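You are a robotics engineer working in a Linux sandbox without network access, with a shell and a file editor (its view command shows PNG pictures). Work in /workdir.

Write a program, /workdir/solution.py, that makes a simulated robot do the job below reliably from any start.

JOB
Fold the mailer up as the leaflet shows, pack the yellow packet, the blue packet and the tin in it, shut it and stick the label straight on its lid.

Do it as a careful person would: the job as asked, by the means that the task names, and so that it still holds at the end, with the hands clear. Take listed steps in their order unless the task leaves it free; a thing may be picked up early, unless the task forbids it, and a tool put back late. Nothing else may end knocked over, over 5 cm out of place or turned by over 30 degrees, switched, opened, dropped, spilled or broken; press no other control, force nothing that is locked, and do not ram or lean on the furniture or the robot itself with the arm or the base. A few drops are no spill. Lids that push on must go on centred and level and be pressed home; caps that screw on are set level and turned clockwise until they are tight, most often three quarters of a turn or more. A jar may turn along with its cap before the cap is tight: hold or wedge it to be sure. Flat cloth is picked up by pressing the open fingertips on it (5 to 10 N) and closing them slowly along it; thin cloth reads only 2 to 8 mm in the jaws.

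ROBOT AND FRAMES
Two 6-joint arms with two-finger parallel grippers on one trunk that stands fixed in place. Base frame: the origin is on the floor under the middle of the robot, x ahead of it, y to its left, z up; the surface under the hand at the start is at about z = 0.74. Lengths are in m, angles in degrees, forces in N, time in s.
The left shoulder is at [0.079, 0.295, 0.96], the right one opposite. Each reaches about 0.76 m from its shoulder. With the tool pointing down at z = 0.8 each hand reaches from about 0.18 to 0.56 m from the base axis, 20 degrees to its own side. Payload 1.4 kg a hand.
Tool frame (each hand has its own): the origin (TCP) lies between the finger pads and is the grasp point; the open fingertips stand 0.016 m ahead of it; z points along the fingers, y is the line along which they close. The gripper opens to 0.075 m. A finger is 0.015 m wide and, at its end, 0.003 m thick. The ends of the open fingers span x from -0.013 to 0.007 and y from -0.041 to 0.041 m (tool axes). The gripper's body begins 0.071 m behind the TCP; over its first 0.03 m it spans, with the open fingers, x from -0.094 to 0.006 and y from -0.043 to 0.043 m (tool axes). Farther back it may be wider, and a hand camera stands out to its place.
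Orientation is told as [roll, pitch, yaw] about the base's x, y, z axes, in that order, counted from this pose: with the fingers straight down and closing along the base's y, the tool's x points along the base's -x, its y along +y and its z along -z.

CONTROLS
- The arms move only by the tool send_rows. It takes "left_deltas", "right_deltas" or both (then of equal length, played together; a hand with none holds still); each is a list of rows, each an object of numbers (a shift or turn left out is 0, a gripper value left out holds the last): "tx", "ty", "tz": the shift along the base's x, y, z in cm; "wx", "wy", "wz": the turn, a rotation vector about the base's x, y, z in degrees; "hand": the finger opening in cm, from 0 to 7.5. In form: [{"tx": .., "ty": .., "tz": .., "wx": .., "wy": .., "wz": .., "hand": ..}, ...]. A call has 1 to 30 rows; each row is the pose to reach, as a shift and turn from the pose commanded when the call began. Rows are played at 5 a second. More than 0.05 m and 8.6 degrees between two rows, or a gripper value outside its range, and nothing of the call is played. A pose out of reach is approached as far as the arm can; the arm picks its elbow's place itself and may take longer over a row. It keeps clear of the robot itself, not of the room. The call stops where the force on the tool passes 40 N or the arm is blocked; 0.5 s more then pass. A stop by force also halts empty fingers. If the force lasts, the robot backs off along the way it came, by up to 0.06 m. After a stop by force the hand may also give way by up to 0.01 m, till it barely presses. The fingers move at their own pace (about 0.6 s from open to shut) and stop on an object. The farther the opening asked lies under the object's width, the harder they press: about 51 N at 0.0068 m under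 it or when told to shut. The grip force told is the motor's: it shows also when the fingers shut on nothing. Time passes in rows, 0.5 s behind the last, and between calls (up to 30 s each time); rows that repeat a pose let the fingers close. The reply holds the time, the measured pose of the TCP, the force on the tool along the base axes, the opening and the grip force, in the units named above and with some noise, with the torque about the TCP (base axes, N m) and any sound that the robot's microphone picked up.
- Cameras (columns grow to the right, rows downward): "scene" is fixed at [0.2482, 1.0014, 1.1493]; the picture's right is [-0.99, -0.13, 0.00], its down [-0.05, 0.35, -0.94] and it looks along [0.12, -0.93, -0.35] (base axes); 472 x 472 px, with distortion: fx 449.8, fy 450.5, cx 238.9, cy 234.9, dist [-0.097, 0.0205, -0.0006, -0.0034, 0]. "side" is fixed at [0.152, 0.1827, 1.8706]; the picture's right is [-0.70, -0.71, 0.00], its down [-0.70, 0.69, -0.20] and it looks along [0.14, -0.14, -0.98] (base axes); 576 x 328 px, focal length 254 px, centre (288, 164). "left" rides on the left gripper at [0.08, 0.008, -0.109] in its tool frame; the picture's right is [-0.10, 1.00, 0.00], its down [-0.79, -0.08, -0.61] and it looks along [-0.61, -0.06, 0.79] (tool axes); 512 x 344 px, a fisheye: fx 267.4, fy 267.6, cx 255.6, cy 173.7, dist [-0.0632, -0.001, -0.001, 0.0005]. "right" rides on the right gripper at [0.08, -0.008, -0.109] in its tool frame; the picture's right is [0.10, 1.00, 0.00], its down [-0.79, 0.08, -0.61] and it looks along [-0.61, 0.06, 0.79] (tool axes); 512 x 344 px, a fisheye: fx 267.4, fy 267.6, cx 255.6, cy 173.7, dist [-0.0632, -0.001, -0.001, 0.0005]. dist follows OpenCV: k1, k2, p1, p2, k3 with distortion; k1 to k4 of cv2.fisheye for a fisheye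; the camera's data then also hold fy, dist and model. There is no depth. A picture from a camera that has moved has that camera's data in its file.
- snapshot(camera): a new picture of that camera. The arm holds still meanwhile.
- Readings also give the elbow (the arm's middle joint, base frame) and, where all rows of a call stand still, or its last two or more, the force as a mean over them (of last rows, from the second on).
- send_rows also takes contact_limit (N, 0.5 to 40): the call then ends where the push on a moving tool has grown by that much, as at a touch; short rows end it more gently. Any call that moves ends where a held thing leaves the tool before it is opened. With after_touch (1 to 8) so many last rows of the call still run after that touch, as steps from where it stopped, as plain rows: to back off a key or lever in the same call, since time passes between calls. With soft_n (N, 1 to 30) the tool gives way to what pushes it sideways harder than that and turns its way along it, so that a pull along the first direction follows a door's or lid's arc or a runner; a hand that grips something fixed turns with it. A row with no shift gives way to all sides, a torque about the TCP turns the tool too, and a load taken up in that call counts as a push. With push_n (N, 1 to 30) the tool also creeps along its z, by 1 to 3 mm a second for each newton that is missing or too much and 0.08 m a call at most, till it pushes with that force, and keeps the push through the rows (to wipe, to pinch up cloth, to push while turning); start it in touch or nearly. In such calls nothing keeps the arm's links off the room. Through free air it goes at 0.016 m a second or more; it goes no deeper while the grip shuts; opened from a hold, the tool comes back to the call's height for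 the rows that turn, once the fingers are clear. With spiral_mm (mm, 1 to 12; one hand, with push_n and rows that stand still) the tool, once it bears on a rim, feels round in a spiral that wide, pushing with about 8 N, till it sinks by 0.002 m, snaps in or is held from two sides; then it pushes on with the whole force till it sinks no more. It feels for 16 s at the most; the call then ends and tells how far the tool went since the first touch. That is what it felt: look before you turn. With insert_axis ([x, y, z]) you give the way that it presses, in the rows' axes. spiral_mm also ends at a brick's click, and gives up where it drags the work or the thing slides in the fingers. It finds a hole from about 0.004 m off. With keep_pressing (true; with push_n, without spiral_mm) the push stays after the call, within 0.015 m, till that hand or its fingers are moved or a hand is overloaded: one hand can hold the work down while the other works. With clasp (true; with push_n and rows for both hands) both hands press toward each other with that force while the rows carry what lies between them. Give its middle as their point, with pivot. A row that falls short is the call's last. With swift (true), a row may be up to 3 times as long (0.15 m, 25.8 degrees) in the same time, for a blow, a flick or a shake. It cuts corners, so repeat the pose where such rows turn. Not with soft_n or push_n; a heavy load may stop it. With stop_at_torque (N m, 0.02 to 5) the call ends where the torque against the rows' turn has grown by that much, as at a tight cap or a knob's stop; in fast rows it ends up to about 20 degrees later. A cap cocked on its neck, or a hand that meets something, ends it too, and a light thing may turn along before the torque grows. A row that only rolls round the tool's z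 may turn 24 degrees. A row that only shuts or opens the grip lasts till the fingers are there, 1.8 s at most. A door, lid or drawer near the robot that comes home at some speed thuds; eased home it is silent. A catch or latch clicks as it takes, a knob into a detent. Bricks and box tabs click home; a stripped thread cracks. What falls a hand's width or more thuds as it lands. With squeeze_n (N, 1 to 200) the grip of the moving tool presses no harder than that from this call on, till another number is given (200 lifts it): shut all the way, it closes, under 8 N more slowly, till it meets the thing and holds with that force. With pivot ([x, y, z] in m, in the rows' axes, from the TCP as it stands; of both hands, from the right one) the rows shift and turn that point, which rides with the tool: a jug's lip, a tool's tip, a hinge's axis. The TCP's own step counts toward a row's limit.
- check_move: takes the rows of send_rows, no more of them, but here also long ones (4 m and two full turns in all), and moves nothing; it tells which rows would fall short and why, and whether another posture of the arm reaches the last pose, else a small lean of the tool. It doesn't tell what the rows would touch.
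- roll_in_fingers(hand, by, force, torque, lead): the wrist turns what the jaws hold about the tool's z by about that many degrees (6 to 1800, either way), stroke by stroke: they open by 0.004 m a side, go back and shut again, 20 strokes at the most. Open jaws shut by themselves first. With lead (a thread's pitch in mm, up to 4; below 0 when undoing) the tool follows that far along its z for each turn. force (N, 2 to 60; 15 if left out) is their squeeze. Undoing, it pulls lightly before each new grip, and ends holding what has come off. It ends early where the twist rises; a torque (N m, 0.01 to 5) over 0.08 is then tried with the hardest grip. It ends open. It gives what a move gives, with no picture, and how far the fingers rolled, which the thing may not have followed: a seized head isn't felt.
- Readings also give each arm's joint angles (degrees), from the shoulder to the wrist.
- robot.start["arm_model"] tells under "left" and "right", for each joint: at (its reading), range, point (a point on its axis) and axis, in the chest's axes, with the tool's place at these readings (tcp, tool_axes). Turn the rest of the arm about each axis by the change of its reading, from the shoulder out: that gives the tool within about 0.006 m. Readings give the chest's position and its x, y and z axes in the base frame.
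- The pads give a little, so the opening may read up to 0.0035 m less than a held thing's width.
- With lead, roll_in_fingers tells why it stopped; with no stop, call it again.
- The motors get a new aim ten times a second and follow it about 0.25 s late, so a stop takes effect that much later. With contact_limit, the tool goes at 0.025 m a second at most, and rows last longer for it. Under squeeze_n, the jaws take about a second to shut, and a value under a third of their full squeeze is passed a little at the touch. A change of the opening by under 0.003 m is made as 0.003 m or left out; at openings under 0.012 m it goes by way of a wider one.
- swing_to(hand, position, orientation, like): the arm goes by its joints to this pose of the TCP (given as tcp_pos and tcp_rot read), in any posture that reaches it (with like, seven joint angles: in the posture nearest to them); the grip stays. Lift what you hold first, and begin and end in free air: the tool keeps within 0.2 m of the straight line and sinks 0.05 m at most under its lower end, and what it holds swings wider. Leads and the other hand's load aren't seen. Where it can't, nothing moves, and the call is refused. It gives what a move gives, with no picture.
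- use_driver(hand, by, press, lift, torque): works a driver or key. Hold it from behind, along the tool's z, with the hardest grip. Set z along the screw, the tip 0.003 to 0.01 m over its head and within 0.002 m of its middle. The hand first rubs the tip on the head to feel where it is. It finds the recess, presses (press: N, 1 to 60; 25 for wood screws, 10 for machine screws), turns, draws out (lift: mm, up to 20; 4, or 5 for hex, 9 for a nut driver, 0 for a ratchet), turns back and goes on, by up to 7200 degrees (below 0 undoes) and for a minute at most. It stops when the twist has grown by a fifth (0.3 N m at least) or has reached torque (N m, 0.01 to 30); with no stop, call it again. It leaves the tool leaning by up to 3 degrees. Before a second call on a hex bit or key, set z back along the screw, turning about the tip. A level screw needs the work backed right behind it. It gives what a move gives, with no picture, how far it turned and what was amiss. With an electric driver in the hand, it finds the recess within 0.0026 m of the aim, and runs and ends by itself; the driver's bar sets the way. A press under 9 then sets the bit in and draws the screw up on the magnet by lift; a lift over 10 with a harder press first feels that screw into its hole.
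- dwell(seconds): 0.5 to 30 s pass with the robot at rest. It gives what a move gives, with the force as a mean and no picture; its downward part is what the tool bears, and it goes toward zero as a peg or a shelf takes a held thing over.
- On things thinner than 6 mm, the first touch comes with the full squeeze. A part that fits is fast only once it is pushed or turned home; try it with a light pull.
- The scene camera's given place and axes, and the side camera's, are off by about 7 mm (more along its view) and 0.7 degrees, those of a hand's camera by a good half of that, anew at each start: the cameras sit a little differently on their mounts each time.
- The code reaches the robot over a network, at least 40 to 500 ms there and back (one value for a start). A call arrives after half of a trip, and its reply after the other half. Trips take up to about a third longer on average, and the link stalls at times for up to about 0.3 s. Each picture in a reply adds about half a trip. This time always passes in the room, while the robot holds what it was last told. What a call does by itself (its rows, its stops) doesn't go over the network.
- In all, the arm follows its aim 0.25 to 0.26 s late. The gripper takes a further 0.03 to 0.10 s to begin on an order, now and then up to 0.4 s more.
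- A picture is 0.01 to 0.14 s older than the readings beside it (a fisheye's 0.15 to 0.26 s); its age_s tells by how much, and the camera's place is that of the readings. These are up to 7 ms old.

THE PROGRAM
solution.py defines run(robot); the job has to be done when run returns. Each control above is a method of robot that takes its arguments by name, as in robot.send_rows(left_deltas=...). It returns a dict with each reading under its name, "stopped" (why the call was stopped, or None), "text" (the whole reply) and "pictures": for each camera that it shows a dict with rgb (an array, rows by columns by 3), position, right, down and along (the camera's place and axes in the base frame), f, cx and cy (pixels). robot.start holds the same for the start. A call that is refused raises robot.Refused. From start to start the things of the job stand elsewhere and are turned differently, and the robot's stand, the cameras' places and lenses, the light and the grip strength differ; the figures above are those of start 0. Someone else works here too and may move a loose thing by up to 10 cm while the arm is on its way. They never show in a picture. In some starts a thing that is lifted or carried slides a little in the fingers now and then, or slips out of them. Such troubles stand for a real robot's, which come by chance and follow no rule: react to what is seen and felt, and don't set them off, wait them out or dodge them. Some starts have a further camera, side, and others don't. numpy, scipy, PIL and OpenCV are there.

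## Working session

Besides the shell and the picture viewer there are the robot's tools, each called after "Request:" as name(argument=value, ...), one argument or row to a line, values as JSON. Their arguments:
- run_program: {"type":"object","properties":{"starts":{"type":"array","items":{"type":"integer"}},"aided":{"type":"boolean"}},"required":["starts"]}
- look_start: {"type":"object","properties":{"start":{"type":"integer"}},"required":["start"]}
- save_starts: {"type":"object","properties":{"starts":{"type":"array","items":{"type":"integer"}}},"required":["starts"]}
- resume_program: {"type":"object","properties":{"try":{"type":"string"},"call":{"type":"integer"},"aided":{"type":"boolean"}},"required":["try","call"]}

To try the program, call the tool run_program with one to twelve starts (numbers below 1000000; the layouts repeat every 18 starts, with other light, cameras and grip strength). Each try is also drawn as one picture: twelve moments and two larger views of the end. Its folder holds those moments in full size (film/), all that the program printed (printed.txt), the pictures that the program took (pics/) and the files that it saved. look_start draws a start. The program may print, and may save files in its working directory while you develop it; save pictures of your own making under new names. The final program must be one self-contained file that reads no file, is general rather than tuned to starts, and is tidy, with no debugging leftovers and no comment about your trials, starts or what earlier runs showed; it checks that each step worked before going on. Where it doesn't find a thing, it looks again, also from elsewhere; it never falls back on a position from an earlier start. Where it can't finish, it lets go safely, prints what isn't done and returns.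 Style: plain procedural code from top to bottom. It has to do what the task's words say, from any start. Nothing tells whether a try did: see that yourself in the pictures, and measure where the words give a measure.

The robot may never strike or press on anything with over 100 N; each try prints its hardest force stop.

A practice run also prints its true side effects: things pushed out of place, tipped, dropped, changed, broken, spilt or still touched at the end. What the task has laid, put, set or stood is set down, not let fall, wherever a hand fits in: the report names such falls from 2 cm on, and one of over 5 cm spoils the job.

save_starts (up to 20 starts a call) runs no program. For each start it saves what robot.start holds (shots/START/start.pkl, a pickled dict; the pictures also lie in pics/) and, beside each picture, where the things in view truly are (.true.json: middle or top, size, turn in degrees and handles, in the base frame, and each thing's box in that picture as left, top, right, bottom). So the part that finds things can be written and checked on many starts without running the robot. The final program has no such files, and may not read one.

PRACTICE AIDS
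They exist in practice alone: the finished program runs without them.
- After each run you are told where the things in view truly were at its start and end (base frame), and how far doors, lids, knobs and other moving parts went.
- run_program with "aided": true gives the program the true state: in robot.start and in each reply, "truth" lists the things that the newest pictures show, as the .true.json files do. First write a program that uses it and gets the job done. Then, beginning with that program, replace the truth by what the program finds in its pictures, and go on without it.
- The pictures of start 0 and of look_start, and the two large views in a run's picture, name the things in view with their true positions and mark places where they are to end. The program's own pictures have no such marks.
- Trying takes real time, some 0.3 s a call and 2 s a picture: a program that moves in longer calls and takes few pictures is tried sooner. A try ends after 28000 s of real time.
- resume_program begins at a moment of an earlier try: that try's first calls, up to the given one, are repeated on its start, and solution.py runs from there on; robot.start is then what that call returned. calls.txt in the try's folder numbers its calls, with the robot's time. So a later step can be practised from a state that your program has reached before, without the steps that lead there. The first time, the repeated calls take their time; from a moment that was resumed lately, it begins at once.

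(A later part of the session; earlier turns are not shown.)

Request:
run_program(
  starts=[111,112,113,114,115,116,118,119,120,121],
  aided=true,
)

```text
start 111: the program ran to its end; ended at 315 s after 146 calls; force stops 1, the hardest at 40 N; side effects: none; picture: runs/063_start111/film.png
truly, at the start (base frame, m): mailer middle [0.441, -0.024, 0.741], turned -92.0 degrees; packet middle [0.436, 0.342, 0.748], turned -122.0 degrees; mailer inside top [0.445, -0.024, 0.743], turned -92.0 degrees; packet middle [0.651, 0.35, 0.748], turned 132.0 degrees; tin middle [0.702, 0.217, 0.748], turned -32.0 degrees; label middle [0.467, -0.389, 0.815], turned -78.0 degrees; label feeder middle [0.504, -0.381, 0.777], turned -78.0 degrees; mailer right inner wall middle [0.433, -0.231, 0.741], turned to 0.0 degrees (shut 90.0, open 0.0); mailer right wall top middle [0.434, -0.191, 0.741], turned to 0.0 degrees (shut 90.0, open 0.0); mailer right front ear middle [0.347, -0.132, 0.741], turned to -0.0 degrees (shut 90.0, open 0.0); mailer right outer wall middle [0.436, -0.152, 0.741], turned to -0.0 degrees (shut 90.0, open 0.0); mailer left inner wall middle [0.448, 0.182, 0.741], turned to 0.0 degrees (shut 90.0, open 0.0)
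truly, at the end (base frame, m): mailer middle [0.441, -0.024, 0.741], turned -92.0 degrees; packet middle [0.424, 0.511, 0.748], turned -107.0 degrees; mailer inside top [0.445, -0.024, 0.743], turned -92.0 degrees; packet middle [0.501, 0.506, 0.748], turned -108.0 degrees; tin middle [0.675, 0.225, 0.748], turned -28.0 degrees; label middle [0.467, -0.389, 0.815], turned -78.0 degrees; mailer left inner wall middle [0.448, 0.182, 0.741], turned to 0.0 degrees (shut 90.0, open 0.0); mailer left wall top middle [0.447, 0.143, 0.741], turned to 0.0 degrees (shut 90.0, open 0.0); label feeder middle [0.504, -0.381, 0.777], turned -78.0 degrees; mailer left front ear middle [0.356, 0.091, 0.741], turned to -0.0 degrees (shut 90.0, open 0.0); mailer left outer wall middle [0.446, 0.103, 0.741], turned to -0.0 degrees (shut 90.0, open 0.0); mailer right inner wall middle [0.433, -0.231, 0.741], turned to 0.0 degrees (shut 90.0, open 0.0); mailer left back ear middle [0.534, 0.084, 0.741], turned to 0.0 degrees (shut 90.0, open 0.0); mailer right wall top middle [0.434, -0.191, 0.741], turned to 0.0 degrees (shut 90.0, open 0.0); mailer right front ear middle [0.347, -0.132, 0.741], turned to -0.0 degrees (shut 90.0, open 0.0); mailer right outer wall middle [0.436, -0.152, 0.741], turned to -0.0 degrees (shut 90.0, open 0.0)
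truly, parts that move: mailer right inner wall turns from 90 (shut) to 0 (open) degrees: 0 at the start, 0 to 0 on the way, 0 at the end; mailer right wall top turns from 90 (shut) to 0 (open) degrees: 0 at the start, 0 to 0 on the way, 0 at the end; mailer right front ear turns from 90 (shut) to 0 (open) degrees: -0 at the start, -0 to -0 on the way, -0 at the end; mailer right outer wall turns from 90 (shut) to 0 (open) degrees: -0 at the start, -0 to -0 on the way, -0 at the end; mailer left inner wall turns from 90 (shut) to 0 (open) degrees: 0 at the start, 0 to 0 on the way, 0 at the end; mailer left wall top turns from 90 (shut) to 0 (open) degrees: 0 at the start, 0 to 0 on the way, 0 at the end; mailer left front ear turns from 90 (shut) to 0 (open) degrees: -0 at the start, -0 to -0 on the way, -0 at the end; mailer left outer wall turns from 90 (shut) to 0 (open) degrees: -0 at the start, -0 to -0 on the way, -0 at the end
FAILED Failed('the tin could not be picked up') t 315.1

start 112: the program ran to its end; ended at 472 s after 257 calls; force stops 0; side effects: refill lid is still touched; refill left dust is still touched; picture: runs/063_start112/film.png
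truly, at the start (base frame, m): mailer middle [0.357, -0.086, 0.741], turned -80.0 degrees; packet middle [0.362, 0.326, 0.748], turned -72.0 degrees; mailer inside top [0.361, -0.085, 0.743], turned -80.0 degrees; packet middle [0.589, 0.208, 0.748], turned -60.0 degrees; tin middle [0.663, 0.328, 0.748], turned -164.0 degrees; label middle [0.453, -0.413, 0.815], turned -76.0 degrees; mailer front wall middle [0.268, -0.101, 0.741], turned to -0.0 degrees (shut 90.0, open 0.0); mailer right front ear middle [0.289, -0.211, 0.741], turned to -0.0 degrees (shut 90.0, open 0.0); mailer right outer wall middle [0.379, -0.211, 0.741], turned to -0.0 degrees (shut 90.0, open 0.0); mailer back wall middle [0.447, -0.07, 0.741], turned to -0.0 degrees (shut 90.0, open 0.0); mailer left front ear middle [0.25, 0.009, 0.741], turned to -0.0 degrees (shut 90.0, open 0.0); mailer left outer wall middle [0.335, 0.04, 0.741], turned to -0.0 degrees (shut 90.0, open 0.0); mailer right wall top middle [0.386, -0.25, 0.741], turned to 0.0 degrees (shut 90.0, open 0.0); mailer right back ear middle [0.464, -0.18, 0.741], turned to 0.0 degrees (shut 90.0, open 0.0); mailer left back ear middle [0.426, 0.04, 0.741], turned to 0.0 degrees (shut 90.0, open 0.0); mailer left wall top middle [0.328, 0.079, 0.741], turned to 0.0 degrees (shut 90.0, open 0.0)
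truly, at the end (base frame, m): mailer middle [0.397, -0.062, 0.741], turned 10.0 degrees; packet middle [0.314, 0.539, 0.748], turned 75.0 degrees; mailer inside top [0.396, -0.058, 0.743], turned 10.0 degrees; packet middle [0.472, 0.538, 0.748], turned 75.0 degrees; tin middle [0.39, 0.535, 0.748], turned -105.0 degrees; label middle [0.453, -0.413, 0.815], turned -76.0 degrees; mailer left lid wing middle [0.283, -0.029, 0.866], turned to -0.3 degrees (shut 90.0, open 0.0); mailer right back ear middle [0.497, 0.012, 0.777], turned to -1.1 degrees (shut 90.0, open 0.0); mailer right outer wall middle [0.522, -0.039, 0.742], turned to 0.1 degrees (shut 90.0, open 0.0); mailer right front ear middle [0.519, -0.11, 0.774], turned to -4.5 degrees (shut 90.0, open 0.0); mailer lid middle [0.387, -0.01, 0.867], turned to 2.1 degrees (shut 90.0, open 0.0); mailer tuck flap middle [0.388, -0.013, 0.952], turned to 1.2 degrees (shut 90.0, open 0.0); mailer back wall middle [0.387, -0.009, 0.778], turned to 89.6 degrees (shut 90.0, open 0.0); mailer right wall top middle [0.562, -0.032, 0.742], turned to 0.0 degrees (shut 90.0, open 0.0); mailer front wall middle [0.409, -0.128, 0.775], turned to 68.8 degrees (shut 90.0, open 0.0); mailer right lid wing middle [0.492, 0.009, 0.866], turned to 0.1 degrees (shut 90.0, open 0.0)
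truly, parts that move: mailer front wall turns from 90 (shut) to 0 (open) degrees: -0 at the start, -0 to 143 on the way, 68.8 at the end; mailer right front ear turns from 90 (shut) to 0 (open) degrees: -0 at the start, -16.9 to -0 on the way, -4.5 at the end; mailer right outer wall turns from 90 (shut) to 0 (open) degrees: -0 at the start, -0.2 to 0.2 on the way, 0.1 at the end; mailer back wall turns from 90 (shut) to 0 (open) degrees: -0 at the start, -0 to 140 on the way, 89.6 at the end; mailer left front ear turns from 90 (shut) to 0 (open) degrees: -0 at the start, -16.9 to 0.1 on the way, -4.2 at the end; mailer left outer wall turns from 90 (shut) to 0 (open) degrees: -0 at the start, -0.2 to 0.2 on the way, 0.2 at the end; mailer right wall top turns from 90 (shut) to 0 (open) degrees: 0 at the start, 0 to 0 on the way, 0 at the end; mailer right back ear turns from 90 (shut) to 0 (open) degrees: 0 at the start, -7.7 to 0.2 on the way, -1.1 at the end
FAILED Failed("the right wall's tabs did not go home") t 472.0

start 113: the program ran to its end; ended at 294 s after 139 calls; force stops 0; side effects: refill lid is still touched; picture: runs/063_start113/film.png
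truly, at the start (base frame, m): mailer middle [0.397, -0.002, 0.741], turned 6.0 degrees; packet middle [0.563, 0.312, 0.748], turned 127.0 degrees; mailer inside top [0.397, 0.002, 0.743], turned 6.0 degrees; packet middle [0.331, 0.41, 0.748], turned 55.0 degrees; tin middle [0.487, 0.504, 0.748], turned 121.0 degrees; label middle [0.266, -0.317, 0.815], turned -97.0 degrees; label feeder middle [0.304, -0.322, 0.777], turned -97.0 degrees; mailer left front ear middle [0.296, -0.103, 0.741], turned to -0.0 degrees (shut 90.0, open 0.0); mailer front wall middle [0.407, -0.092, 0.741], turned to 0.0 degrees (shut 90.0, open 0.0); mailer tuck flap middle [0.369, 0.261, 0.741], turned to -0.0 degrees (shut 90.0, open 0.0); mailer left outer wall middle [0.27, -0.016, 0.741], turned to -0.0 degrees (shut 90.0, open 0.0); mailer left wall top middle [0.231, -0.02, 0.741], turned to -0.0 degrees (shut 90.0, open 0.0); mailer right front ear middle [0.517, -0.079, 0.741], turned to -0.0 degrees (shut 90.0, open 0.0); mailer left inner wall middle [0.192, -0.024, 0.741], turned to -0.0 degrees (shut 90.0, open 0.0)
truly, at the end (base frame, m): mailer middle [0.386, 0.05, 0.742], turned 4.0 degrees; packet middle [0.365, 0.536, 0.748], turned -104.0 degrees; mailer inside top [0.385, 0.054, 0.743], turned 4.0 degrees; packet middle [0.287, 0.532, 0.748], turned 76.0 degrees; tin middle [0.487, 0.504, 0.748], turned 121.0 degrees; label middle [0.266, -0.317, 0.815], turned -97.0 degrees; mailer lid middle [0.374, 0.229, 0.741], turned to 0.0 degrees (shut 90.0, open 0.0); mailer left lid wing middle [0.267, 0.221, 0.742], turned to 0.1 degrees (shut 90.0, open 0.0); mailer front wall middle [0.392, -0.04, 0.742], turned to 0.0 degrees (shut 90.0, open 0.0); mailer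 back wall middle [0.38, 0.14, 0.741], turned to -0.0 degrees (shut 90.0, open 0.0); mailer left front ear middle [0.281, -0.046, 0.742], turned to 0.0 degrees (shut 90.0, open 0.0); mailer left back ear middle [0.269, 0.131, 0.742], turned to 0.1 degrees (shut 90.0, open 0.0); mailer tuck flap middle [0.368, 0.314, 0.742], turned to 0.1 degrees (shut 90.0, open 0.0); mailer left outer wall middle [0.259, 0.041, 0.742], turned to 0.0 degrees (shut 90.0, open 0.0); mailer right lid wing middle [0.48, 0.236, 0.742], turned to 0.0 degrees (shut 90.0, open 0.0); mailer left wall top middle [0.219, 0.039, 0.742], turned to -0.0 degrees (shut 90.0, open 0.0)
truly, parts that move: mailer left front ear turns from 90 (shut) to 0 (open) degrees: -0 at the start, -0 to -0 on the way, 0 at the end; mailer front wall turns from 90 (shut) to 0 (open) degrees: 0 at the start, 0 to 0 on the way, 0 at the end; mailer tuck flap turns from 90 (shut) to 0 (open) degrees: -0 at the start, -0 to 0.1 on the way, 0.1 at the end; mailer left outer wall turns from 90 (shut) to 0 (open) degrees: -0 at the start, -0 to -0 on the way, 0 at the end; mailer left wall top turns from 90 (shut) to 0 (open) degrees: -0 at the start, -0 to -0 on the way, -0 at the end; mailer right front ear turns from 90 (shut) to 0 (open) degrees: -0 at the start, -0 to -0 on the way, 0 at the end; mailer left inner wall turns from 90 (shut) to 0 (open) degrees: -0 at the start, -0 to -0 on the way, -0 at the end; mailer lid turns from 90 (shut) to 0 (open) degrees: -0 at the start, -0 to -0 on the way, 0 at the end
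FAILED Failed('no finger got under the card') t 294.0

start 114: the program ran to its end; ended at 515 s after 251 calls; force stops 1, the hardest at 40 N; side effects: refill lid is still touched; refill flap is still touched; refill left dust is still touched; refill front is still touched; picture: runs/063_start114/film.png
truly, at the start (base frame, m): mailer middle [0.408, -0.07, 0.741], turned -80.0 degrees; packet middle [0.383, 0.315, 0.748], turned 112.0 degrees; mailer inside top [0.412, -0.07, 0.743], turned -80.0 degrees; packet middle [0.492, 0.282, 0.748], turned -97.0 degrees; tin middle [0.547, 0.143, 0.748], turned -142.0 degrees; label middle [0.513, -0.341, 0.815], turned -91.0 degrees; mailer front wall middle [0.319, -0.086, 0.741], turned to -0.0 degrees (shut 90.0, open 0.0); mailer left inner wall middle [0.373, 0.133, 0.741], turned to 0.0 degrees (shut 90.0, open 0.0); mailer right front ear middle [0.339, -0.195, 0.741], turned to -0.0 degrees (shut 90.0, open 0.0); mailer left wall top middle [0.38, 0.095, 0.741], turned to 0.0 degrees (shut 90.0, open 0.0); mailer left front ear middle [0.301, 0.024, 0.741], turned to -0.0 degrees (shut 90.0, open 0.0); mailer right outer wall middle [0.43, -0.196, 0.741], turned to -0.0 degrees (shut 90.0, open 0.0); mailer left outer wall middle [0.386, 0.055, 0.741], turned to -0.0 degrees (shut 90.0, open 0.0); mailer right wall top middle [0.437, -0.235, 0.741], turned to 0.0 degrees (shut 90.0, open 0.0); mailer back wall middle [0.498, -0.055, 0.741], turned to -0.0 degrees (shut 90.0, open 0.0); mailer left back ear middle [0.477, 0.055, 0.741], turned to 0.0 degrees (shut 90.0, open 0.0)
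truly, at the end (base frame, m): mailer middle [0.452, 0.174, 0.742], turned -81.0 degrees; packet middle [0.372, 0.529, 0.748], turned -105.0 degrees; mailer inside top [0.455, 0.174, 0.744], turned -81.0 degrees; packet middle [0.45, 0.525, 0.748], turned -105.0 degrees; label middle [0.513, -0.341, 0.815], turned -91.0 degrees; mailer right front ear middle [0.43, 0.082, 0.78], turned to 90.0 degrees (shut 90.0, open 0.0); mailer right outer wall middle [0.466, 0.084, 0.779], turned to 89.7 degrees (shut 90.0, open 0.0); mailer right inner wall middle [0.464, 0.091, 0.781], turned to 101.7 degrees (shut 90.0, open 0.0); mailer right back ear middle [0.494, 0.092, 0.777], turned to 89.5 degrees (shut 90.0, open 0.0); mailer right wall top middle [0.465, 0.087, 0.816], turned to 77.6 degrees (shut 90.0, open 0.0); mailer left lid wing middle [0.483, 0.287, 0.867], turned to 0.2 degrees (shut 90.0, open 0.0); mailer tuck flap middle [0.493, 0.181, 0.953], turned to 0.6 degrees (shut 90.0, open 0.0); mailer lid middle [0.5, 0.182, 0.868], turned to 2.9 degrees (shut 90.0, open 0.0); mailer front wall middle [0.393, 0.164, 0.777], turned to 81.6 degrees (shut 90.0, open 0.0); mailer back wall middle [0.504, 0.182, 0.779], turned to 90.7 degrees (shut 90.0, open 0.0); mailer right lid wing middle [0.516, 0.076, 0.867], turned to 0.1 degrees (shut 90.0, open 0.0)
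truly, parts that move: mailer front wall turns from 90 (shut) to 0 (open) degrees: -0 at the start, -0 to 142.6 on the way, 81.6 at the end; mailer left inner wall turns from 90 (shut) to 0 (open) degrees: 0 at the start, 0 to 0 on the way, -0 at the end; mailer right front ear turns from 90 (shut) to 0 (open) degrees: -0 at the start, -13.5 to 161.8 on the way, 90 at the end; mailer left wall top turns from 90 (shut) to 0 (open) degrees: 0 at the start, 0 to 0.1 on the way, 0 at the end; mailer left front ear turns from 90 (shut) to 0 (open) degrees: -0 at the start, -13.5 to 0.1 on the way, -1 at the end; mailer right outer wall turns from 90 (shut) to 0 (open) degrees: -0 at the start, -0.2 to 90.4 on the way, 89.7 at the end; mailer left outer wall turns from 90 (shut) to 0 (open) degrees: -0 at the start, -0.2 to 0.6 on the way, -0 at the end; mailer right wall top turns from 90 (shut) to 0 (open) degrees: 0 at the start, 0 to 96.7 on the way, 77.6 at the end
FAILED Failed("the right wall's tabs did not go home") t 514.5

start 115: the program ran to its end; ended at 507 s after 262 calls; force stops 0; side effects: refill lid is still touched; refill left dust is still touched; picture: runs/063_start115/film.png
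truly, at the start (base frame, m): mailer middle [0.32, 0.102, 0.741], turned -121.0 degrees; packet middle [0.284, 0.443, 0.748], turned 44.0 degrees; mailer inside top [0.324, 0.1, 0.743], turned -121.0 degrees; packet middle [0.414, 0.453, 0.748], turned -63.0 degrees; tin middle [0.598, 0.262, 0.748], turned -149.0 degrees; label middle [0.261, -0.335, 0.815], turned -97.0 degrees; mailer right outer wall middle [0.255, -0.007, 0.741], turned to -0.0 degrees (shut 90.0, open 0.0); mailer right wall top middle [0.234, -0.042, 0.741], turned to 0.0 degrees (shut 90.0, open 0.0); mailer right back ear middle [0.339, -0.039, 0.741], turned to 0.0 degrees (shut 90.0, open 0.0); mailer right inner wall middle [0.214, -0.075, 0.741], turned to 0.0 degrees (shut 90.0, open 0.0); mailer left inner wall middle [0.426, 0.279, 0.741], turned to 0.0 degrees (shut 90.0, open 0.0); mailer left wall top middle [0.406, 0.246, 0.741], turned to 0.0 degrees (shut 90.0, open 0.0); mailer left front ear middle [0.301, 0.243, 0.741], turned to -0.0 degrees (shut 90.0, open 0.0); mailer right front ear middle [0.187, 0.052, 0.741], turned to -0.0 degrees (shut 90.0, open 0.0); mailer left outer wall middle [0.386, 0.211, 0.741], turned to -0.0 degrees (shut 90.0, open 0.0); mailer back wall middle [0.398, 0.055, 0.741], turned to -0.0 degrees (shut 90.0, open 0.0)
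truly, at the end (base frame, m): mailer middle [0.361, -0.059, 0.741], turned 13.0 degrees; packet middle [0.38, 0.547, 0.748], turned 77.0 degrees; mailer inside top [0.36, -0.055, 0.743], turned 13.0 degrees; packet middle [0.277, 0.54, 0.748], turned -133.0 degrees; tin middle [0.458, 0.548, 0.748], turned -103.0 degrees; label middle [0.261, -0.335, 0.815], turned -97.0 degrees; mailer left lid wing middle [0.244, -0.029, 0.866], turned to -0.6 degrees (shut 90.0, open 0.0); mailer right back ear middle [0.457, 0.02, 0.777], turned to -0.9 degrees (shut 90.0, open 0.0); mailer right outer wall middle [0.485, -0.03, 0.742], turned to 0.0 degrees (shut 90.0, open 0.0); mailer right front ear middle [0.482, -0.091, 0.776], turned to -1.0 degrees (shut 90.0, open 0.0); mailer lid middle [0.348, -0.005, 0.867], turned to 2.3 degrees (shut 90.0, open 0.0); mailer tuck flap middle [0.348, -0.007, 0.952], turned to 1.3 degrees (shut 90.0, open 0.0); mailer back wall middle [0.348, -0.005, 0.778], turned to 88.3 degrees (shut 90.0, open 0.0); mailer front wall middle [0.374, -0.116, 0.777], turned to 83.5 degrees (shut 90.0, open 0.0); mailer right lid wing middle [0.452, 0.02, 0.866], turned to -1.4 degrees (shut 90.0, open 0.0); mailer right wall top middle [0.524, -0.021, 0.742], turned to -0.0 degrees (shut 90.0, open 0.0)
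truly, parts that move: mailer right outer wall turns from 90 (shut) to 0 (open) degrees: -0 at the start, -0.2 to 0.2 on the way, 0 at the end; mailer right wall top turns from 90 (shut) to 0 (open) degrees: 0 at the start, 0 to 0 on the way, -0 at the end; mailer right back ear turns from 90 (shut) to 0 (open) degrees: 0 at the start, -10.1 to 0.2 on the way, -0.9 at the end; mailer right inner wall turns from 90 (shut) to 0 (open) degrees: 0 at the start, 0 to 0 on the way, -0 at the end; mailer left inner wall turns from 90 (shut) to 0 (open) degrees: 0 at the start, 0 to 0 on the way, -0 at the end; mailer left wall top turns from 90 (shut) to 0 (open) degrees: 0 at the start, 0 to 0.1 on the way, 0 at the end; mailer left front ear turns from 90 (shut) to 0 (open) degrees: -0 at the start, -14.2 to -0 on the way, -1.1 at the end; mailer right front ear turns from 90 (shut) to 0 (open) degrees: -0 at the start, -14.2 to 0.1 on the way, -1 at the end
FAILED Failed("the right wall's tabs did not go home") t 507.0

start 116: the program ran to its end; ended at 554 s after 268 calls; force stops 1, the hardest at 40 N; side effects: refill lid is still touched; refill left dust is still touched; refill front is still touched; picture: runs/063_start116/film.png
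truly, at the start (base frame, m): mailer middle [0.429, 0.017, 0.741], turned -66.0 degrees; packet middle [0.655, 0.414, 0.748], turned -53.0 degrees; mailer inside top [0.433, 0.019, 0.743], turned -66.0 degrees; packet middle [0.39, 0.353, 0.748], turned 107.0 degrees; tin middle [0.636, 0.297, 0.748], turned -7.0 degrees; label middle [0.315, -0.349, 0.815], turned -78.0 degrees; mailer front wall middle [0.347, -0.019, 0.741], turned to -0.0 degrees (shut 90.0, open 0.0); mailer left front ear middle [0.303, 0.083, 0.741], turned to -0.0 degrees (shut 90.0, open 0.0); mailer right front ear middle [0.392, -0.121, 0.741], turned to -0.0 degrees (shut 90.0, open 0.0); mailer left inner wall middle [0.346, 0.206, 0.741], turned to 0.0 degrees (shut 90.0, open 0.0); mailer left wall top middle [0.362, 0.17, 0.741], turned to 0.0 degrees (shut 90.0, open 0.0); mailer left outer wall middle [0.378, 0.134, 0.741], turned to -0.0 degrees (shut 90.0, open 0.0); mailer right outer wall middle [0.48, -0.1, 0.741], turned to -0.0 degrees (shut 90.0, open 0.0); mailer left back ear middle [0.466, 0.155, 0.741], turned to 0.0 degrees (shut 90.0, open 0.0); mailer right wall top middle [0.496, -0.136, 0.741], turned to 0.0 degrees (shut 90.0, open 0.0); mailer back wall middle [0.512, 0.053, 0.741], turned to -0.0 degrees (shut 90.0, open 0.0)
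truly, at the end (base frame, m): mailer middle [0.444, 0.181, 0.743], turned -80.0 degrees; packet middle [0.377, 0.543, 0.748], turned 76.0 degrees; mailer inside top [0.448, 0.181, 0.744], turned -80.0 degrees; packet middle [0.298, 0.542, 0.748], turned 76.0 degrees; tin middle [0.457, 0.544, 0.748], turned 76.0 degrees; label middle [0.315, -0.349, 0.815], turned -78.0 degrees; mailer right outer wall middle [0.46, 0.091, 0.78], turned to 89.8 degrees (shut 90.0, open 0.0); mailer right front ear middle [0.424, 0.088, 0.781], turned to 90.1 degrees (shut 90.0, open 0.0); mailer right inner wall middle [0.458, 0.098, 0.782], turned to 105.7 degrees (shut 90.0, open 0.0); mailer right back ear middle [0.488, 0.1, 0.778], turned to 89.5 degrees (shut 90.0, open 0.0); mailer right wall top middle [0.459, 0.095, 0.817], turned to 73.5 degrees (shut 90.0, open 0.0); mailer left lid wing middle [0.474, 0.295, 0.868], turned to 0.0 degrees (shut 90.0, open 0.0); mailer tuck flap middle [0.488, 0.19, 0.954], turned to 0.9 degrees (shut 90.0, open 0.0); mailer lid middle [0.493, 0.19, 0.869], turned to 1.7 degrees (shut 90.0, open 0.0); mailer front wall middle [0.385, 0.17, 0.778], turned to 81.0 degrees (shut 90.0, open 0.0); mailer back wall middle [0.496, 0.19, 0.78], turned to 90.4 degrees (shut 90.0, open 0.0)
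truly, parts that move: mailer front wall turns from 90 (shut) to 0 (open) degrees: -0 at the start, -0 to 141.3 on the way, 81 at the end; mailer left front ear turns from 90 (shut) to 0 (open) degrees: -0 at the start, -12.6 to 0.1 on the way, -1 at the end; mailer right front ear turns from 90 (shut) to 0 (open) degrees: -0 at the start, -12.6 to 160.9 on the way, 90.1 at the end; mailer left inner wall turns from 90 (shut) to 0 (open) degrees: 0 at the start, 0 to 0 on the way, -0 at the end; mailer left wall top turns from 90 (shut) to 0 (open) degrees: 0 at the start, 0 to 0 on the way, 0 at the end; mailer left outer wall turns from 90 (shut) to 0 (open) degrees: -0 at the start, -0.2 to 0.3 on the way, 0 at the end; mailer right outer wall turns from 90 (shut) to 0 (open) degrees: -0 at the start, -0.2 to 90.4 on the way, 89.8 at the end; mailer left back ear turns from 90 (shut) to 0 (open) degrees: 0 at the start, -9.8 to 0.2 on the way, -1 at the end
FAILED Failed("the right wall's tabs did not go home") t 553.4

start 118: the program ran to its end; ended at 446 s after 252 calls; force stops 0; side effects: refill lid is still touched; refill left dust is still touched; picture: runs/063_start118/film.png
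truly, at the start (base frame, m): mailer middle [0.318, 0.043, 0.741], turned -89.0 degrees; packet middle [0.545, 0.334, 0.748], turned -162.0 degrees; mailer inside top [0.322, 0.043, 0.743], turned -89.0 degrees; packet middle [0.431, 0.455, 0.748], turned -149.0 degrees; tin middle [0.568, 0.235, 0.748], turned 177.0 degrees; label middle [0.268, -0.288, 0.815], turned -102.0 degrees; mailer right front ear middle [0.23, -0.07, 0.741], turned to -0.0 degrees (shut 90.0, open 0.0); mailer right outer wall middle [0.32, -0.085, 0.741], turned to -0.0 degrees (shut 90.0, open 0.0); mailer front wall middle [0.228, 0.041, 0.741], turned to -0.0 degrees (shut 90.0, open 0.0); mailer right wall top middle [0.32, -0.125, 0.741], turned to 0.0 degrees (shut 90.0, open 0.0); mailer left inner wall middle [0.315, 0.249, 0.741], turned to 0.0 degrees (shut 90.0, open 0.0); mailer right inner wall middle [0.321, -0.164, 0.741], turned to 0.0 degrees (shut 90.0, open 0.0); mailer left wall top middle [0.315, 0.21, 0.741], turned to 0.0 degrees (shut 90.0, open 0.0); mailer right back ear middle [0.409, -0.067, 0.741], turned to 0.0 degrees (shut 90.0, open 0.0); mailer back wall middle [0.408, 0.044, 0.741], turned to -0.0 degrees (shut 90.0, open 0.0); mailer left outer wall middle [0.316, 0.17, 0.741], turned to -0.0 degrees (shut 90.0, open 0.0)
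truly, at the end (base frame, m): mailer middle [0.352, -0.085, 0.741], turned 5.0 degrees; packet middle [0.377, 0.525, 0.748], turned -106.0 degrees; mailer inside top [0.352, -0.081, 0.743], turned 5.0 degrees; packet middle [0.3, 0.527, 0.748], turned -106.0 degrees; tin middle [0.459, 0.522, 0.748], turned -106.0 degrees; label middle [0.268, -0.288, 0.815], turned -102.0 degrees; mailer left lid wing middle [0.242, -0.042, 0.866], turned to -0.5 degrees (shut 90.0, open 0.0); mailer right back ear middle [0.459, -0.022, 0.777], turned to -0.9 degrees (shut 90.0, open 0.0); mailer right outer wall middle [0.479, -0.075, 0.742], turned to 0.1 degrees (shut 90.0, open 0.0); mailer right front ear middle [0.468, -0.135, 0.776], turned to -3.8 degrees (shut 90.0, open 0.0); mailer lid middle [0.348, -0.033, 0.867], turned to 2.1 degrees (shut 90.0, open 0.0); mailer tuck flap middle [0.349, -0.038, 0.952], turned to 1.2 degrees (shut 90.0, open 0.0); mailer back wall middle [0.348, -0.031, 0.778], turned to 90.2 degrees (shut 90.0, open 0.0); mailer right wall top middle [0.519, -0.072, 0.742], turned to 0.0 degrees (shut 90.0, open 0.0); mailer front wall middle [0.357, -0.143, 0.777], turned to 84.0 degrees (shut 90.0, open 0.0); mailer right lid wing middle [0.454, -0.024, 0.866], turned to -1.4 degrees (shut 90.0, open 0.0)
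truly, parts that move: mailer right front ear turns from 90 (shut) to 0 (open) degrees: -0 at the start, -15.8 to -0 on the way, -3.8 at the end; mailer right outer wall turns from 90 (shut) to 0 (open) degrees: -0 at the start, -0.2 to 0.3 on the way, 0.1 at the end; mailer front wall turns from 90 (shut) to 0 (open) degrees: -0 at the start, -0 to 143 on the way, 84 at the end; mailer right wall top turns from 90 (shut) to 0 (open) degrees: 0 at the start, 0 to 0 on the way, 0 at the end; mailer left inner wall turns from 90 (shut) to 0 (open) degrees: 0 at the start, 0 to 0 on the way, -0 at the end; mailer right inner wall turns from 90 (shut) to 0 (open) degrees: 0 at the start, 0 to 0 on the way, -0 at the end; mailer left wall top turns from 90 (shut) to 0 (open) degrees: 0 at the start, -0.1 to 0 on the way, -0.1 at the end; mailer right back ear turns from 90 (shut) to 0 (open) degrees: 0 at the start, -8.6 to 0.3 on the way, -0.9 at the end
FAILED Failed("the right wall's tabs did not go home") t 446.4

start 119: the program ran to its end; ended at 691 s after 344 calls; force stops 0; side effects: refill left side is still touched; refill left inner is still touched; refill front is still touched; picture: runs/063_start119/film.png
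truly, at the start (base frame, m): mailer middle [0.533, -0.013, 0.741], turned 61.0 degrees; packet middle [0.494, 0.351, 0.748], turned 68.0 degrees; mailer inside top [0.53, -0.011, 0.743], turned 61.0 degrees; packet middle [0.715, 0.333, 0.748], turned 73.0 degrees; tin middle [0.676, 0.488, 0.748], turned 86.0 degrees; label middle [0.467, -0.322, 0.815], turned -115.0 degrees; label feeder middle [0.502, -0.338, 0.777], turned -115.0 degrees; mailer left inner wall middle [0.433, -0.193, 0.741], turned to 0.0 degrees (shut 90.0, open 0.0); mailer left wall top middle [0.452, -0.159, 0.741], turned to 0.0 degrees (shut 90.0, open 0.0); mailer left outer wall middle [0.471, -0.124, 0.741], turned to -0.0 degrees (shut 90.0, open 0.0)
truly, at the end (base frame, m): mailer middle [0.459, 0.11, 0.766], turned -92.0 degrees; packet middle [0.387, 0.533, 0.748], turned 75.0 degrees; mailer inside top [0.462, 0.11, 0.77], turned -92.0 degrees; packet middle [0.525, 0.471, 0.748], turned 75.0 degrees; tin middle [0.466, 0.53, 0.748], turned 75.0 degrees; label middle [0.467, -0.322, 0.815], turned -115.0 degrees; mailer left front ear middle [0.417, 0.199, 0.786], turned to 89.4 degrees (shut 90.0, open 0.0); mailer left inner wall middle [0.444, 0.188, 0.803], turned to 92.7 degrees (shut 90.0, open 0.0); mailer left outer wall middle [0.446, 0.202, 0.801], turned to 89.2 degrees (shut 90.0, open 0.0); mailer left wall top middle [0.43, 0.199, 0.834], turned to 76.5 degrees (shut 90.0, open 0.0); mailer left back ear middle [0.474, 0.197, 0.814], turned to 89.4 degrees (shut 90.0, open 0.0); mailer front wall middle [0.393, 0.113, 0.774], turned to 86.8 degrees (shut 90.0, open 0.0); mailer right wall top middle [0.424, 0.023, 0.831], turned to 80.7 degrees (shut 90.0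, open 0.0); mailer back wall middle [0.493, 0.108, 0.824], turned to 87.4 degrees (shut 90.0, open 0.0); mailer right front ear middle [0.411, 0.024, 0.784], turned to 89.5 degrees (shut 90.0, open 0.0); mailer right outer wall middle [0.44, 0.019, 0.798], turned to 89.7 degrees (shut 90.0, open 0.0)
truly, parts that move: mailer left inner wall turns from 90 (shut) to 0 (open) degrees: 0 at the start, 0 to 98.1 on the way, 92.7 at the end; mailer left wall top turns from 90 (shut) to 0 (open) degrees: 0 at the start, 0 to 99.2 on the way, 76.5 at the end; mailer left outer wall turns from 90 (shut) to 0 (open) degrees: -0 at the start, -0.4 to 90.3 on the way, 89.2 at the end; mailer right lid wing turns from 90 (shut) to 0 (open) degrees: 0 at the start, 0 to 0.1 on the way, 0.1 at the end; mailer tuck flap turns from 90 (shut) to 0 (open) degrees: -0 at the start, -0 to 3.9 on the way, 1 at the end; mailer lid turns from 90 (shut) to 0 (open) degrees: -0 at the start, -0 to 9.4 on the way, 0.7 at the end; mailer right back ear turns from 90 (shut) to 0 (open) degrees: 0 at the start, -6.7 to 160.8 on the way, 89.5 at the end; mailer left back ear turns from 90 (shut) to 0 (open) degrees: 0 at the start, -6.7 to 148.7 on the way, 89.4 at the end
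FAILED Failed("the left wall's tabs did not go home") t 690.5

start 120: the program ran to its end; ended at 442 s after 237 calls; force stops 0; side effects: refill lid is still touched; refill left dust is still touched; picture: runs/063_start120/film.png
truly, at the start (base frame, m): mailer middle [0.479, 0.087, 0.741], turned 94.0 degrees; packet middle [0.342, 0.298, 0.748], turned 53.0 degrees; mailer inside top [0.475, 0.087, 0.743], turned 94.0 degrees; packet middle [0.609, 0.45, 0.748], turned -10.0 degrees; tin middle [0.614, 0.371, 0.748], turned -1.0 degrees; label middle [0.418, -0.37, 0.815], turned -119.0 degrees; label feeder middle [0.451, -0.389, 0.777], turned -119.0 degrees; mailer left inner wall middle [0.493, -0.119, 0.741], turned to 0.0 degrees (shut 90.0, open 0.0); mailer right inner wall middle [0.466, 0.293, 0.741], turned to 0.0 degrees (shut 90.0, open 0.0); mailer left lid wing middle [0.308, -0.031, 0.741], turned to 0.0 degrees (shut 90.0, open 0.0); mailer right lid wing middle [0.294, 0.182, 0.741], turned to 0.0 degrees (shut 90.0, open 0.0); mailer left wall top middle [0.49, -0.08, 0.741], turned to 0.0 degrees (shut 90.0, open 0.0); mailer left back ear middle [0.398, -0.03, 0.741], turned to 0.0 degrees (shut 90.0, open 0.0); mailer right back ear middle [0.383, 0.192, 0.741], turned to 0.0 degrees (shut 90.0, open 0.0); mailer right wall top middle [0.468, 0.254, 0.741], turned to 0.0 degrees (shut 90.0, open 0.0)
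truly, at the end (base frame, m): mailer middle [0.384, -0.06, 0.741], turned 16.0 degrees; packet middle [0.329, 0.533, 0.748], turned 74.0 degrees; mailer inside top [0.383, -0.056, 0.743], turned 16.0 degrees; packet middle [0.609, 0.45, 0.748], turned -10.0 degrees; tin middle [0.406, 0.53, 0.748], turned 75.0 degrees; label middle [0.418, -0.37, 0.815], turned -119.0 degrees; mailer right outer wall middle [0.507, -0.025, 0.742], turned to 0.0 degrees (shut 90.0, open 0.0); mailer left lid wing middle [0.268, -0.041, 0.866], turned to -0.5 degrees (shut 90.0, open 0.0); mailer right back ear middle [0.477, 0.021, 0.777], turned to -0.9 degrees (shut 90.0, open 0.0); mailer right front ear middle [0.51, -0.095, 0.774], turned to -1.0 degrees (shut 90.0, open 0.0); mailer lid middle [0.37, -0.012, 0.867], turned to -0.3 degrees (shut 90.0, open 0.0); mailer tuck flap middle [0.371, -0.015, 0.952], turned to 0.9 degrees (shut 90.0, open 0.0); mailer right wall top middle [0.545, -0.015, 0.742], turned to -0.0 degrees (shut 90.0, open 0.0); mailer back wall middle [0.37, -0.009, 0.778], turned to 92.1 degrees (shut 90.0, open 0.0); mailer front wall middle [0.403, -0.125, 0.775], turned to 67.4 degrees (shut 90.0, open 0.0); mailer right lid wing middle [0.473, 0.017, 0.866], turned to 0.0 degrees (shut 90.0, open 0.0)
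truly, parts that move: mailer left inner wall turns from 90 (shut) to 0 (open) degrees: 0 at the start, 0 to 0 on the way, -0 at the end; mailer right inner wall turns from 90 (shut) to 0 (open) degrees: 0 at the start, 0 to 0 on the way, -0 at the end; mailer left lid wing turns from 90 (shut) to 0 (open) degrees: 0 at the start, -3.8 to 0.2 on the way, -0.5 at the end; mailer right lid wing turns from 90 (shut) to 0 (open) degrees: 0 at the start, 0 to 0.1 on the way, 0 at the end; mailer left wall top turns from 90 (shut) to 0 (open) degrees: 0 at the start, 0 to 0 on the way, -0 at the end; mailer left back ear turns from 90 (shut) to 0 (open) degrees: 0 at the start, -7.7 to 0.1 on the way, -0.9 at the end; mailer right back ear turns from 90 (shut) to 0 (open) degrees: 0 at the start, -7.7 to 0.1 on the way, -0.9 at the end; mailer right wall top turns from 90 (shut) to 0 (open) degrees: 0 at the start, 0 to 0 on the way, -0 at the end
FAILED Failed("the right wall's tabs did not go home") t 442.1

start 121: the program ran to its end; ended at 449 s after 241 calls; force stops 1, the hardest at 40 N; side effects: refill lid is still touched; refill flap is still touched; refill left dust is still touched; refill right inner is still touched; refill front is still touched; picture: runs/063_start121/film.png
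truly, at the start (base frame, m): mailer middle [0.481, 0.046, 0.741], turned -42.0 degrees; packet middle [0.341, 0.412, 0.748], turned 53.0 degrees; mailer inside top [0.484, 0.049, 0.743], turned -42.0 degrees; packet middle [0.449, 0.464, 0.748], turned -72.0 degrees; tin middle [0.644, 0.4, 0.748], turned -127.0 degrees; label middle [0.399, -0.279, 0.815], turned -112.0 degrees; mailer left inner wall middle [0.329, 0.186, 0.741], turned to 0.0 degrees (shut 90.0, open 0.0); mailer left front ear middle [0.339, 0.056, 0.741], turned to -0.0 degrees (shut 90.0, open 0.0); mailer left wall top middle [0.358, 0.159, 0.741], turned to 0.0 degrees (shut 90.0, open 0.0); mailer front wall middle [0.42, -0.02, 0.741], turned to 0.0 degrees (shut 90.0, open 0.0); mailer left back ear middle [0.459, 0.187, 0.741], turned to 0.0 degrees (shut 90.0, open 0.0); mailer left outer wall middle [0.387, 0.132, 0.741], turned to -0.0 degrees (shut 90.0, open 0.0); mailer left lid wing middle [0.523, 0.25, 0.741], turned to 0.0 degrees (shut 90.0, open 0.0); mailer right front ear middle [0.503, -0.095, 0.741], turned to -0.0 degrees (shut 90.0, open 0.0); mailer back wall middle [0.542, 0.113, 0.741], turned to -0.0 degrees (shut 90.0, open 0.0); label feeder middle [0.434, -0.293, 0.777], turned -112.0 degrees
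truly, at the end (base frame, m): mailer middle [0.444, 0.179, 0.743], turned -82.0 degrees; packet middle [0.404, 0.519, 0.748], turned 61.0 degrees; mailer inside top [0.448, 0.18, 0.744], turned -82.0 degrees; packet middle [0.318, 0.533, 0.748], turned -119.0 degrees; tin middle [0.477, 0.494, 0.748], turned -120.0 degrees; label middle [0.399, -0.279, 0.815], turned -112.0 degrees; mailer right front ear middle [0.421, 0.087, 0.782], turned to 89.4 degrees (shut 90.0, open 0.0); mailer right outer wall middle [0.457, 0.089, 0.78], turned to 89.4 degrees (shut 90.0, open 0.0); mailer right inner wall middle [0.455, 0.102, 0.784], turned to 102.1 degrees (shut 90.0, open 0.0); mailer right back ear middle [0.486, 0.097, 0.779], turned to 89.7 degrees (shut 90.0, open 0.0); mailer right wall top middle [0.456, 0.092, 0.818], turned to 68.1 degrees (shut 90.0, open 0.0); mailer left lid wing middle [0.475, 0.292, 0.867], turned to 1.0 degrees (shut 90.0, open 0.0); mailer tuck flap middle [0.483, 0.187, 0.953], turned to 1.1 degrees (shut 90.0, open 0.0); mailer lid middle [0.491, 0.187, 0.869], turned to 3.8 degrees (shut 90.0, open 0.0); mailer front wall middle [0.384, 0.171, 0.778], turned to 80.2 degrees (shut 90.0, open 0.0); mailer back wall middle [0.497, 0.187, 0.78], turned to 90.7 degrees (shut 90.0, open 0.0)
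truly, parts that move: mailer left inner wall turns from 90 (shut) to 0 (open) degrees: 0 at the start, 0 to 0 on the way, -0 at the end; mailer left front ear turns from 90 (shut) to 0 (open) degrees: -0 at the start, -10.3 to 0.1 on the way, -1.1 at the end; mailer left wall top turns from 90 (shut) to 0 (open) degrees: 0 at the start, 0 to 0 on the way, 0 at the end; mailer front wall turns from 90 (shut) to 0 (open) degrees: 0 at the start, 0 to 141.5 on the way, 80.2 at the end; mailer left back ear turns from 90 (shut) to 0 (open) degrees: 0 at the start, -8.1 to 0.1 on the way, -1 at the end; mailer left outer wall turns from 90 (shut) to 0 (open) degrees: -0 at the start, -0.2 to 0.3 on the way, 0.1 at the end; mailer left lid wing turns from 90 (shut) to 0 (open) degrees: 0 at the start, -0.9 to 1.8 on the way, 1 at the end; mailer right front ear turns from 90 (shut) to 0 (open) degrees: -0 at the start, -10.3 to 168 on the way, 89.4 at the end
FAILED Failed("the right wall's tabs did not go home") t 448.5
```

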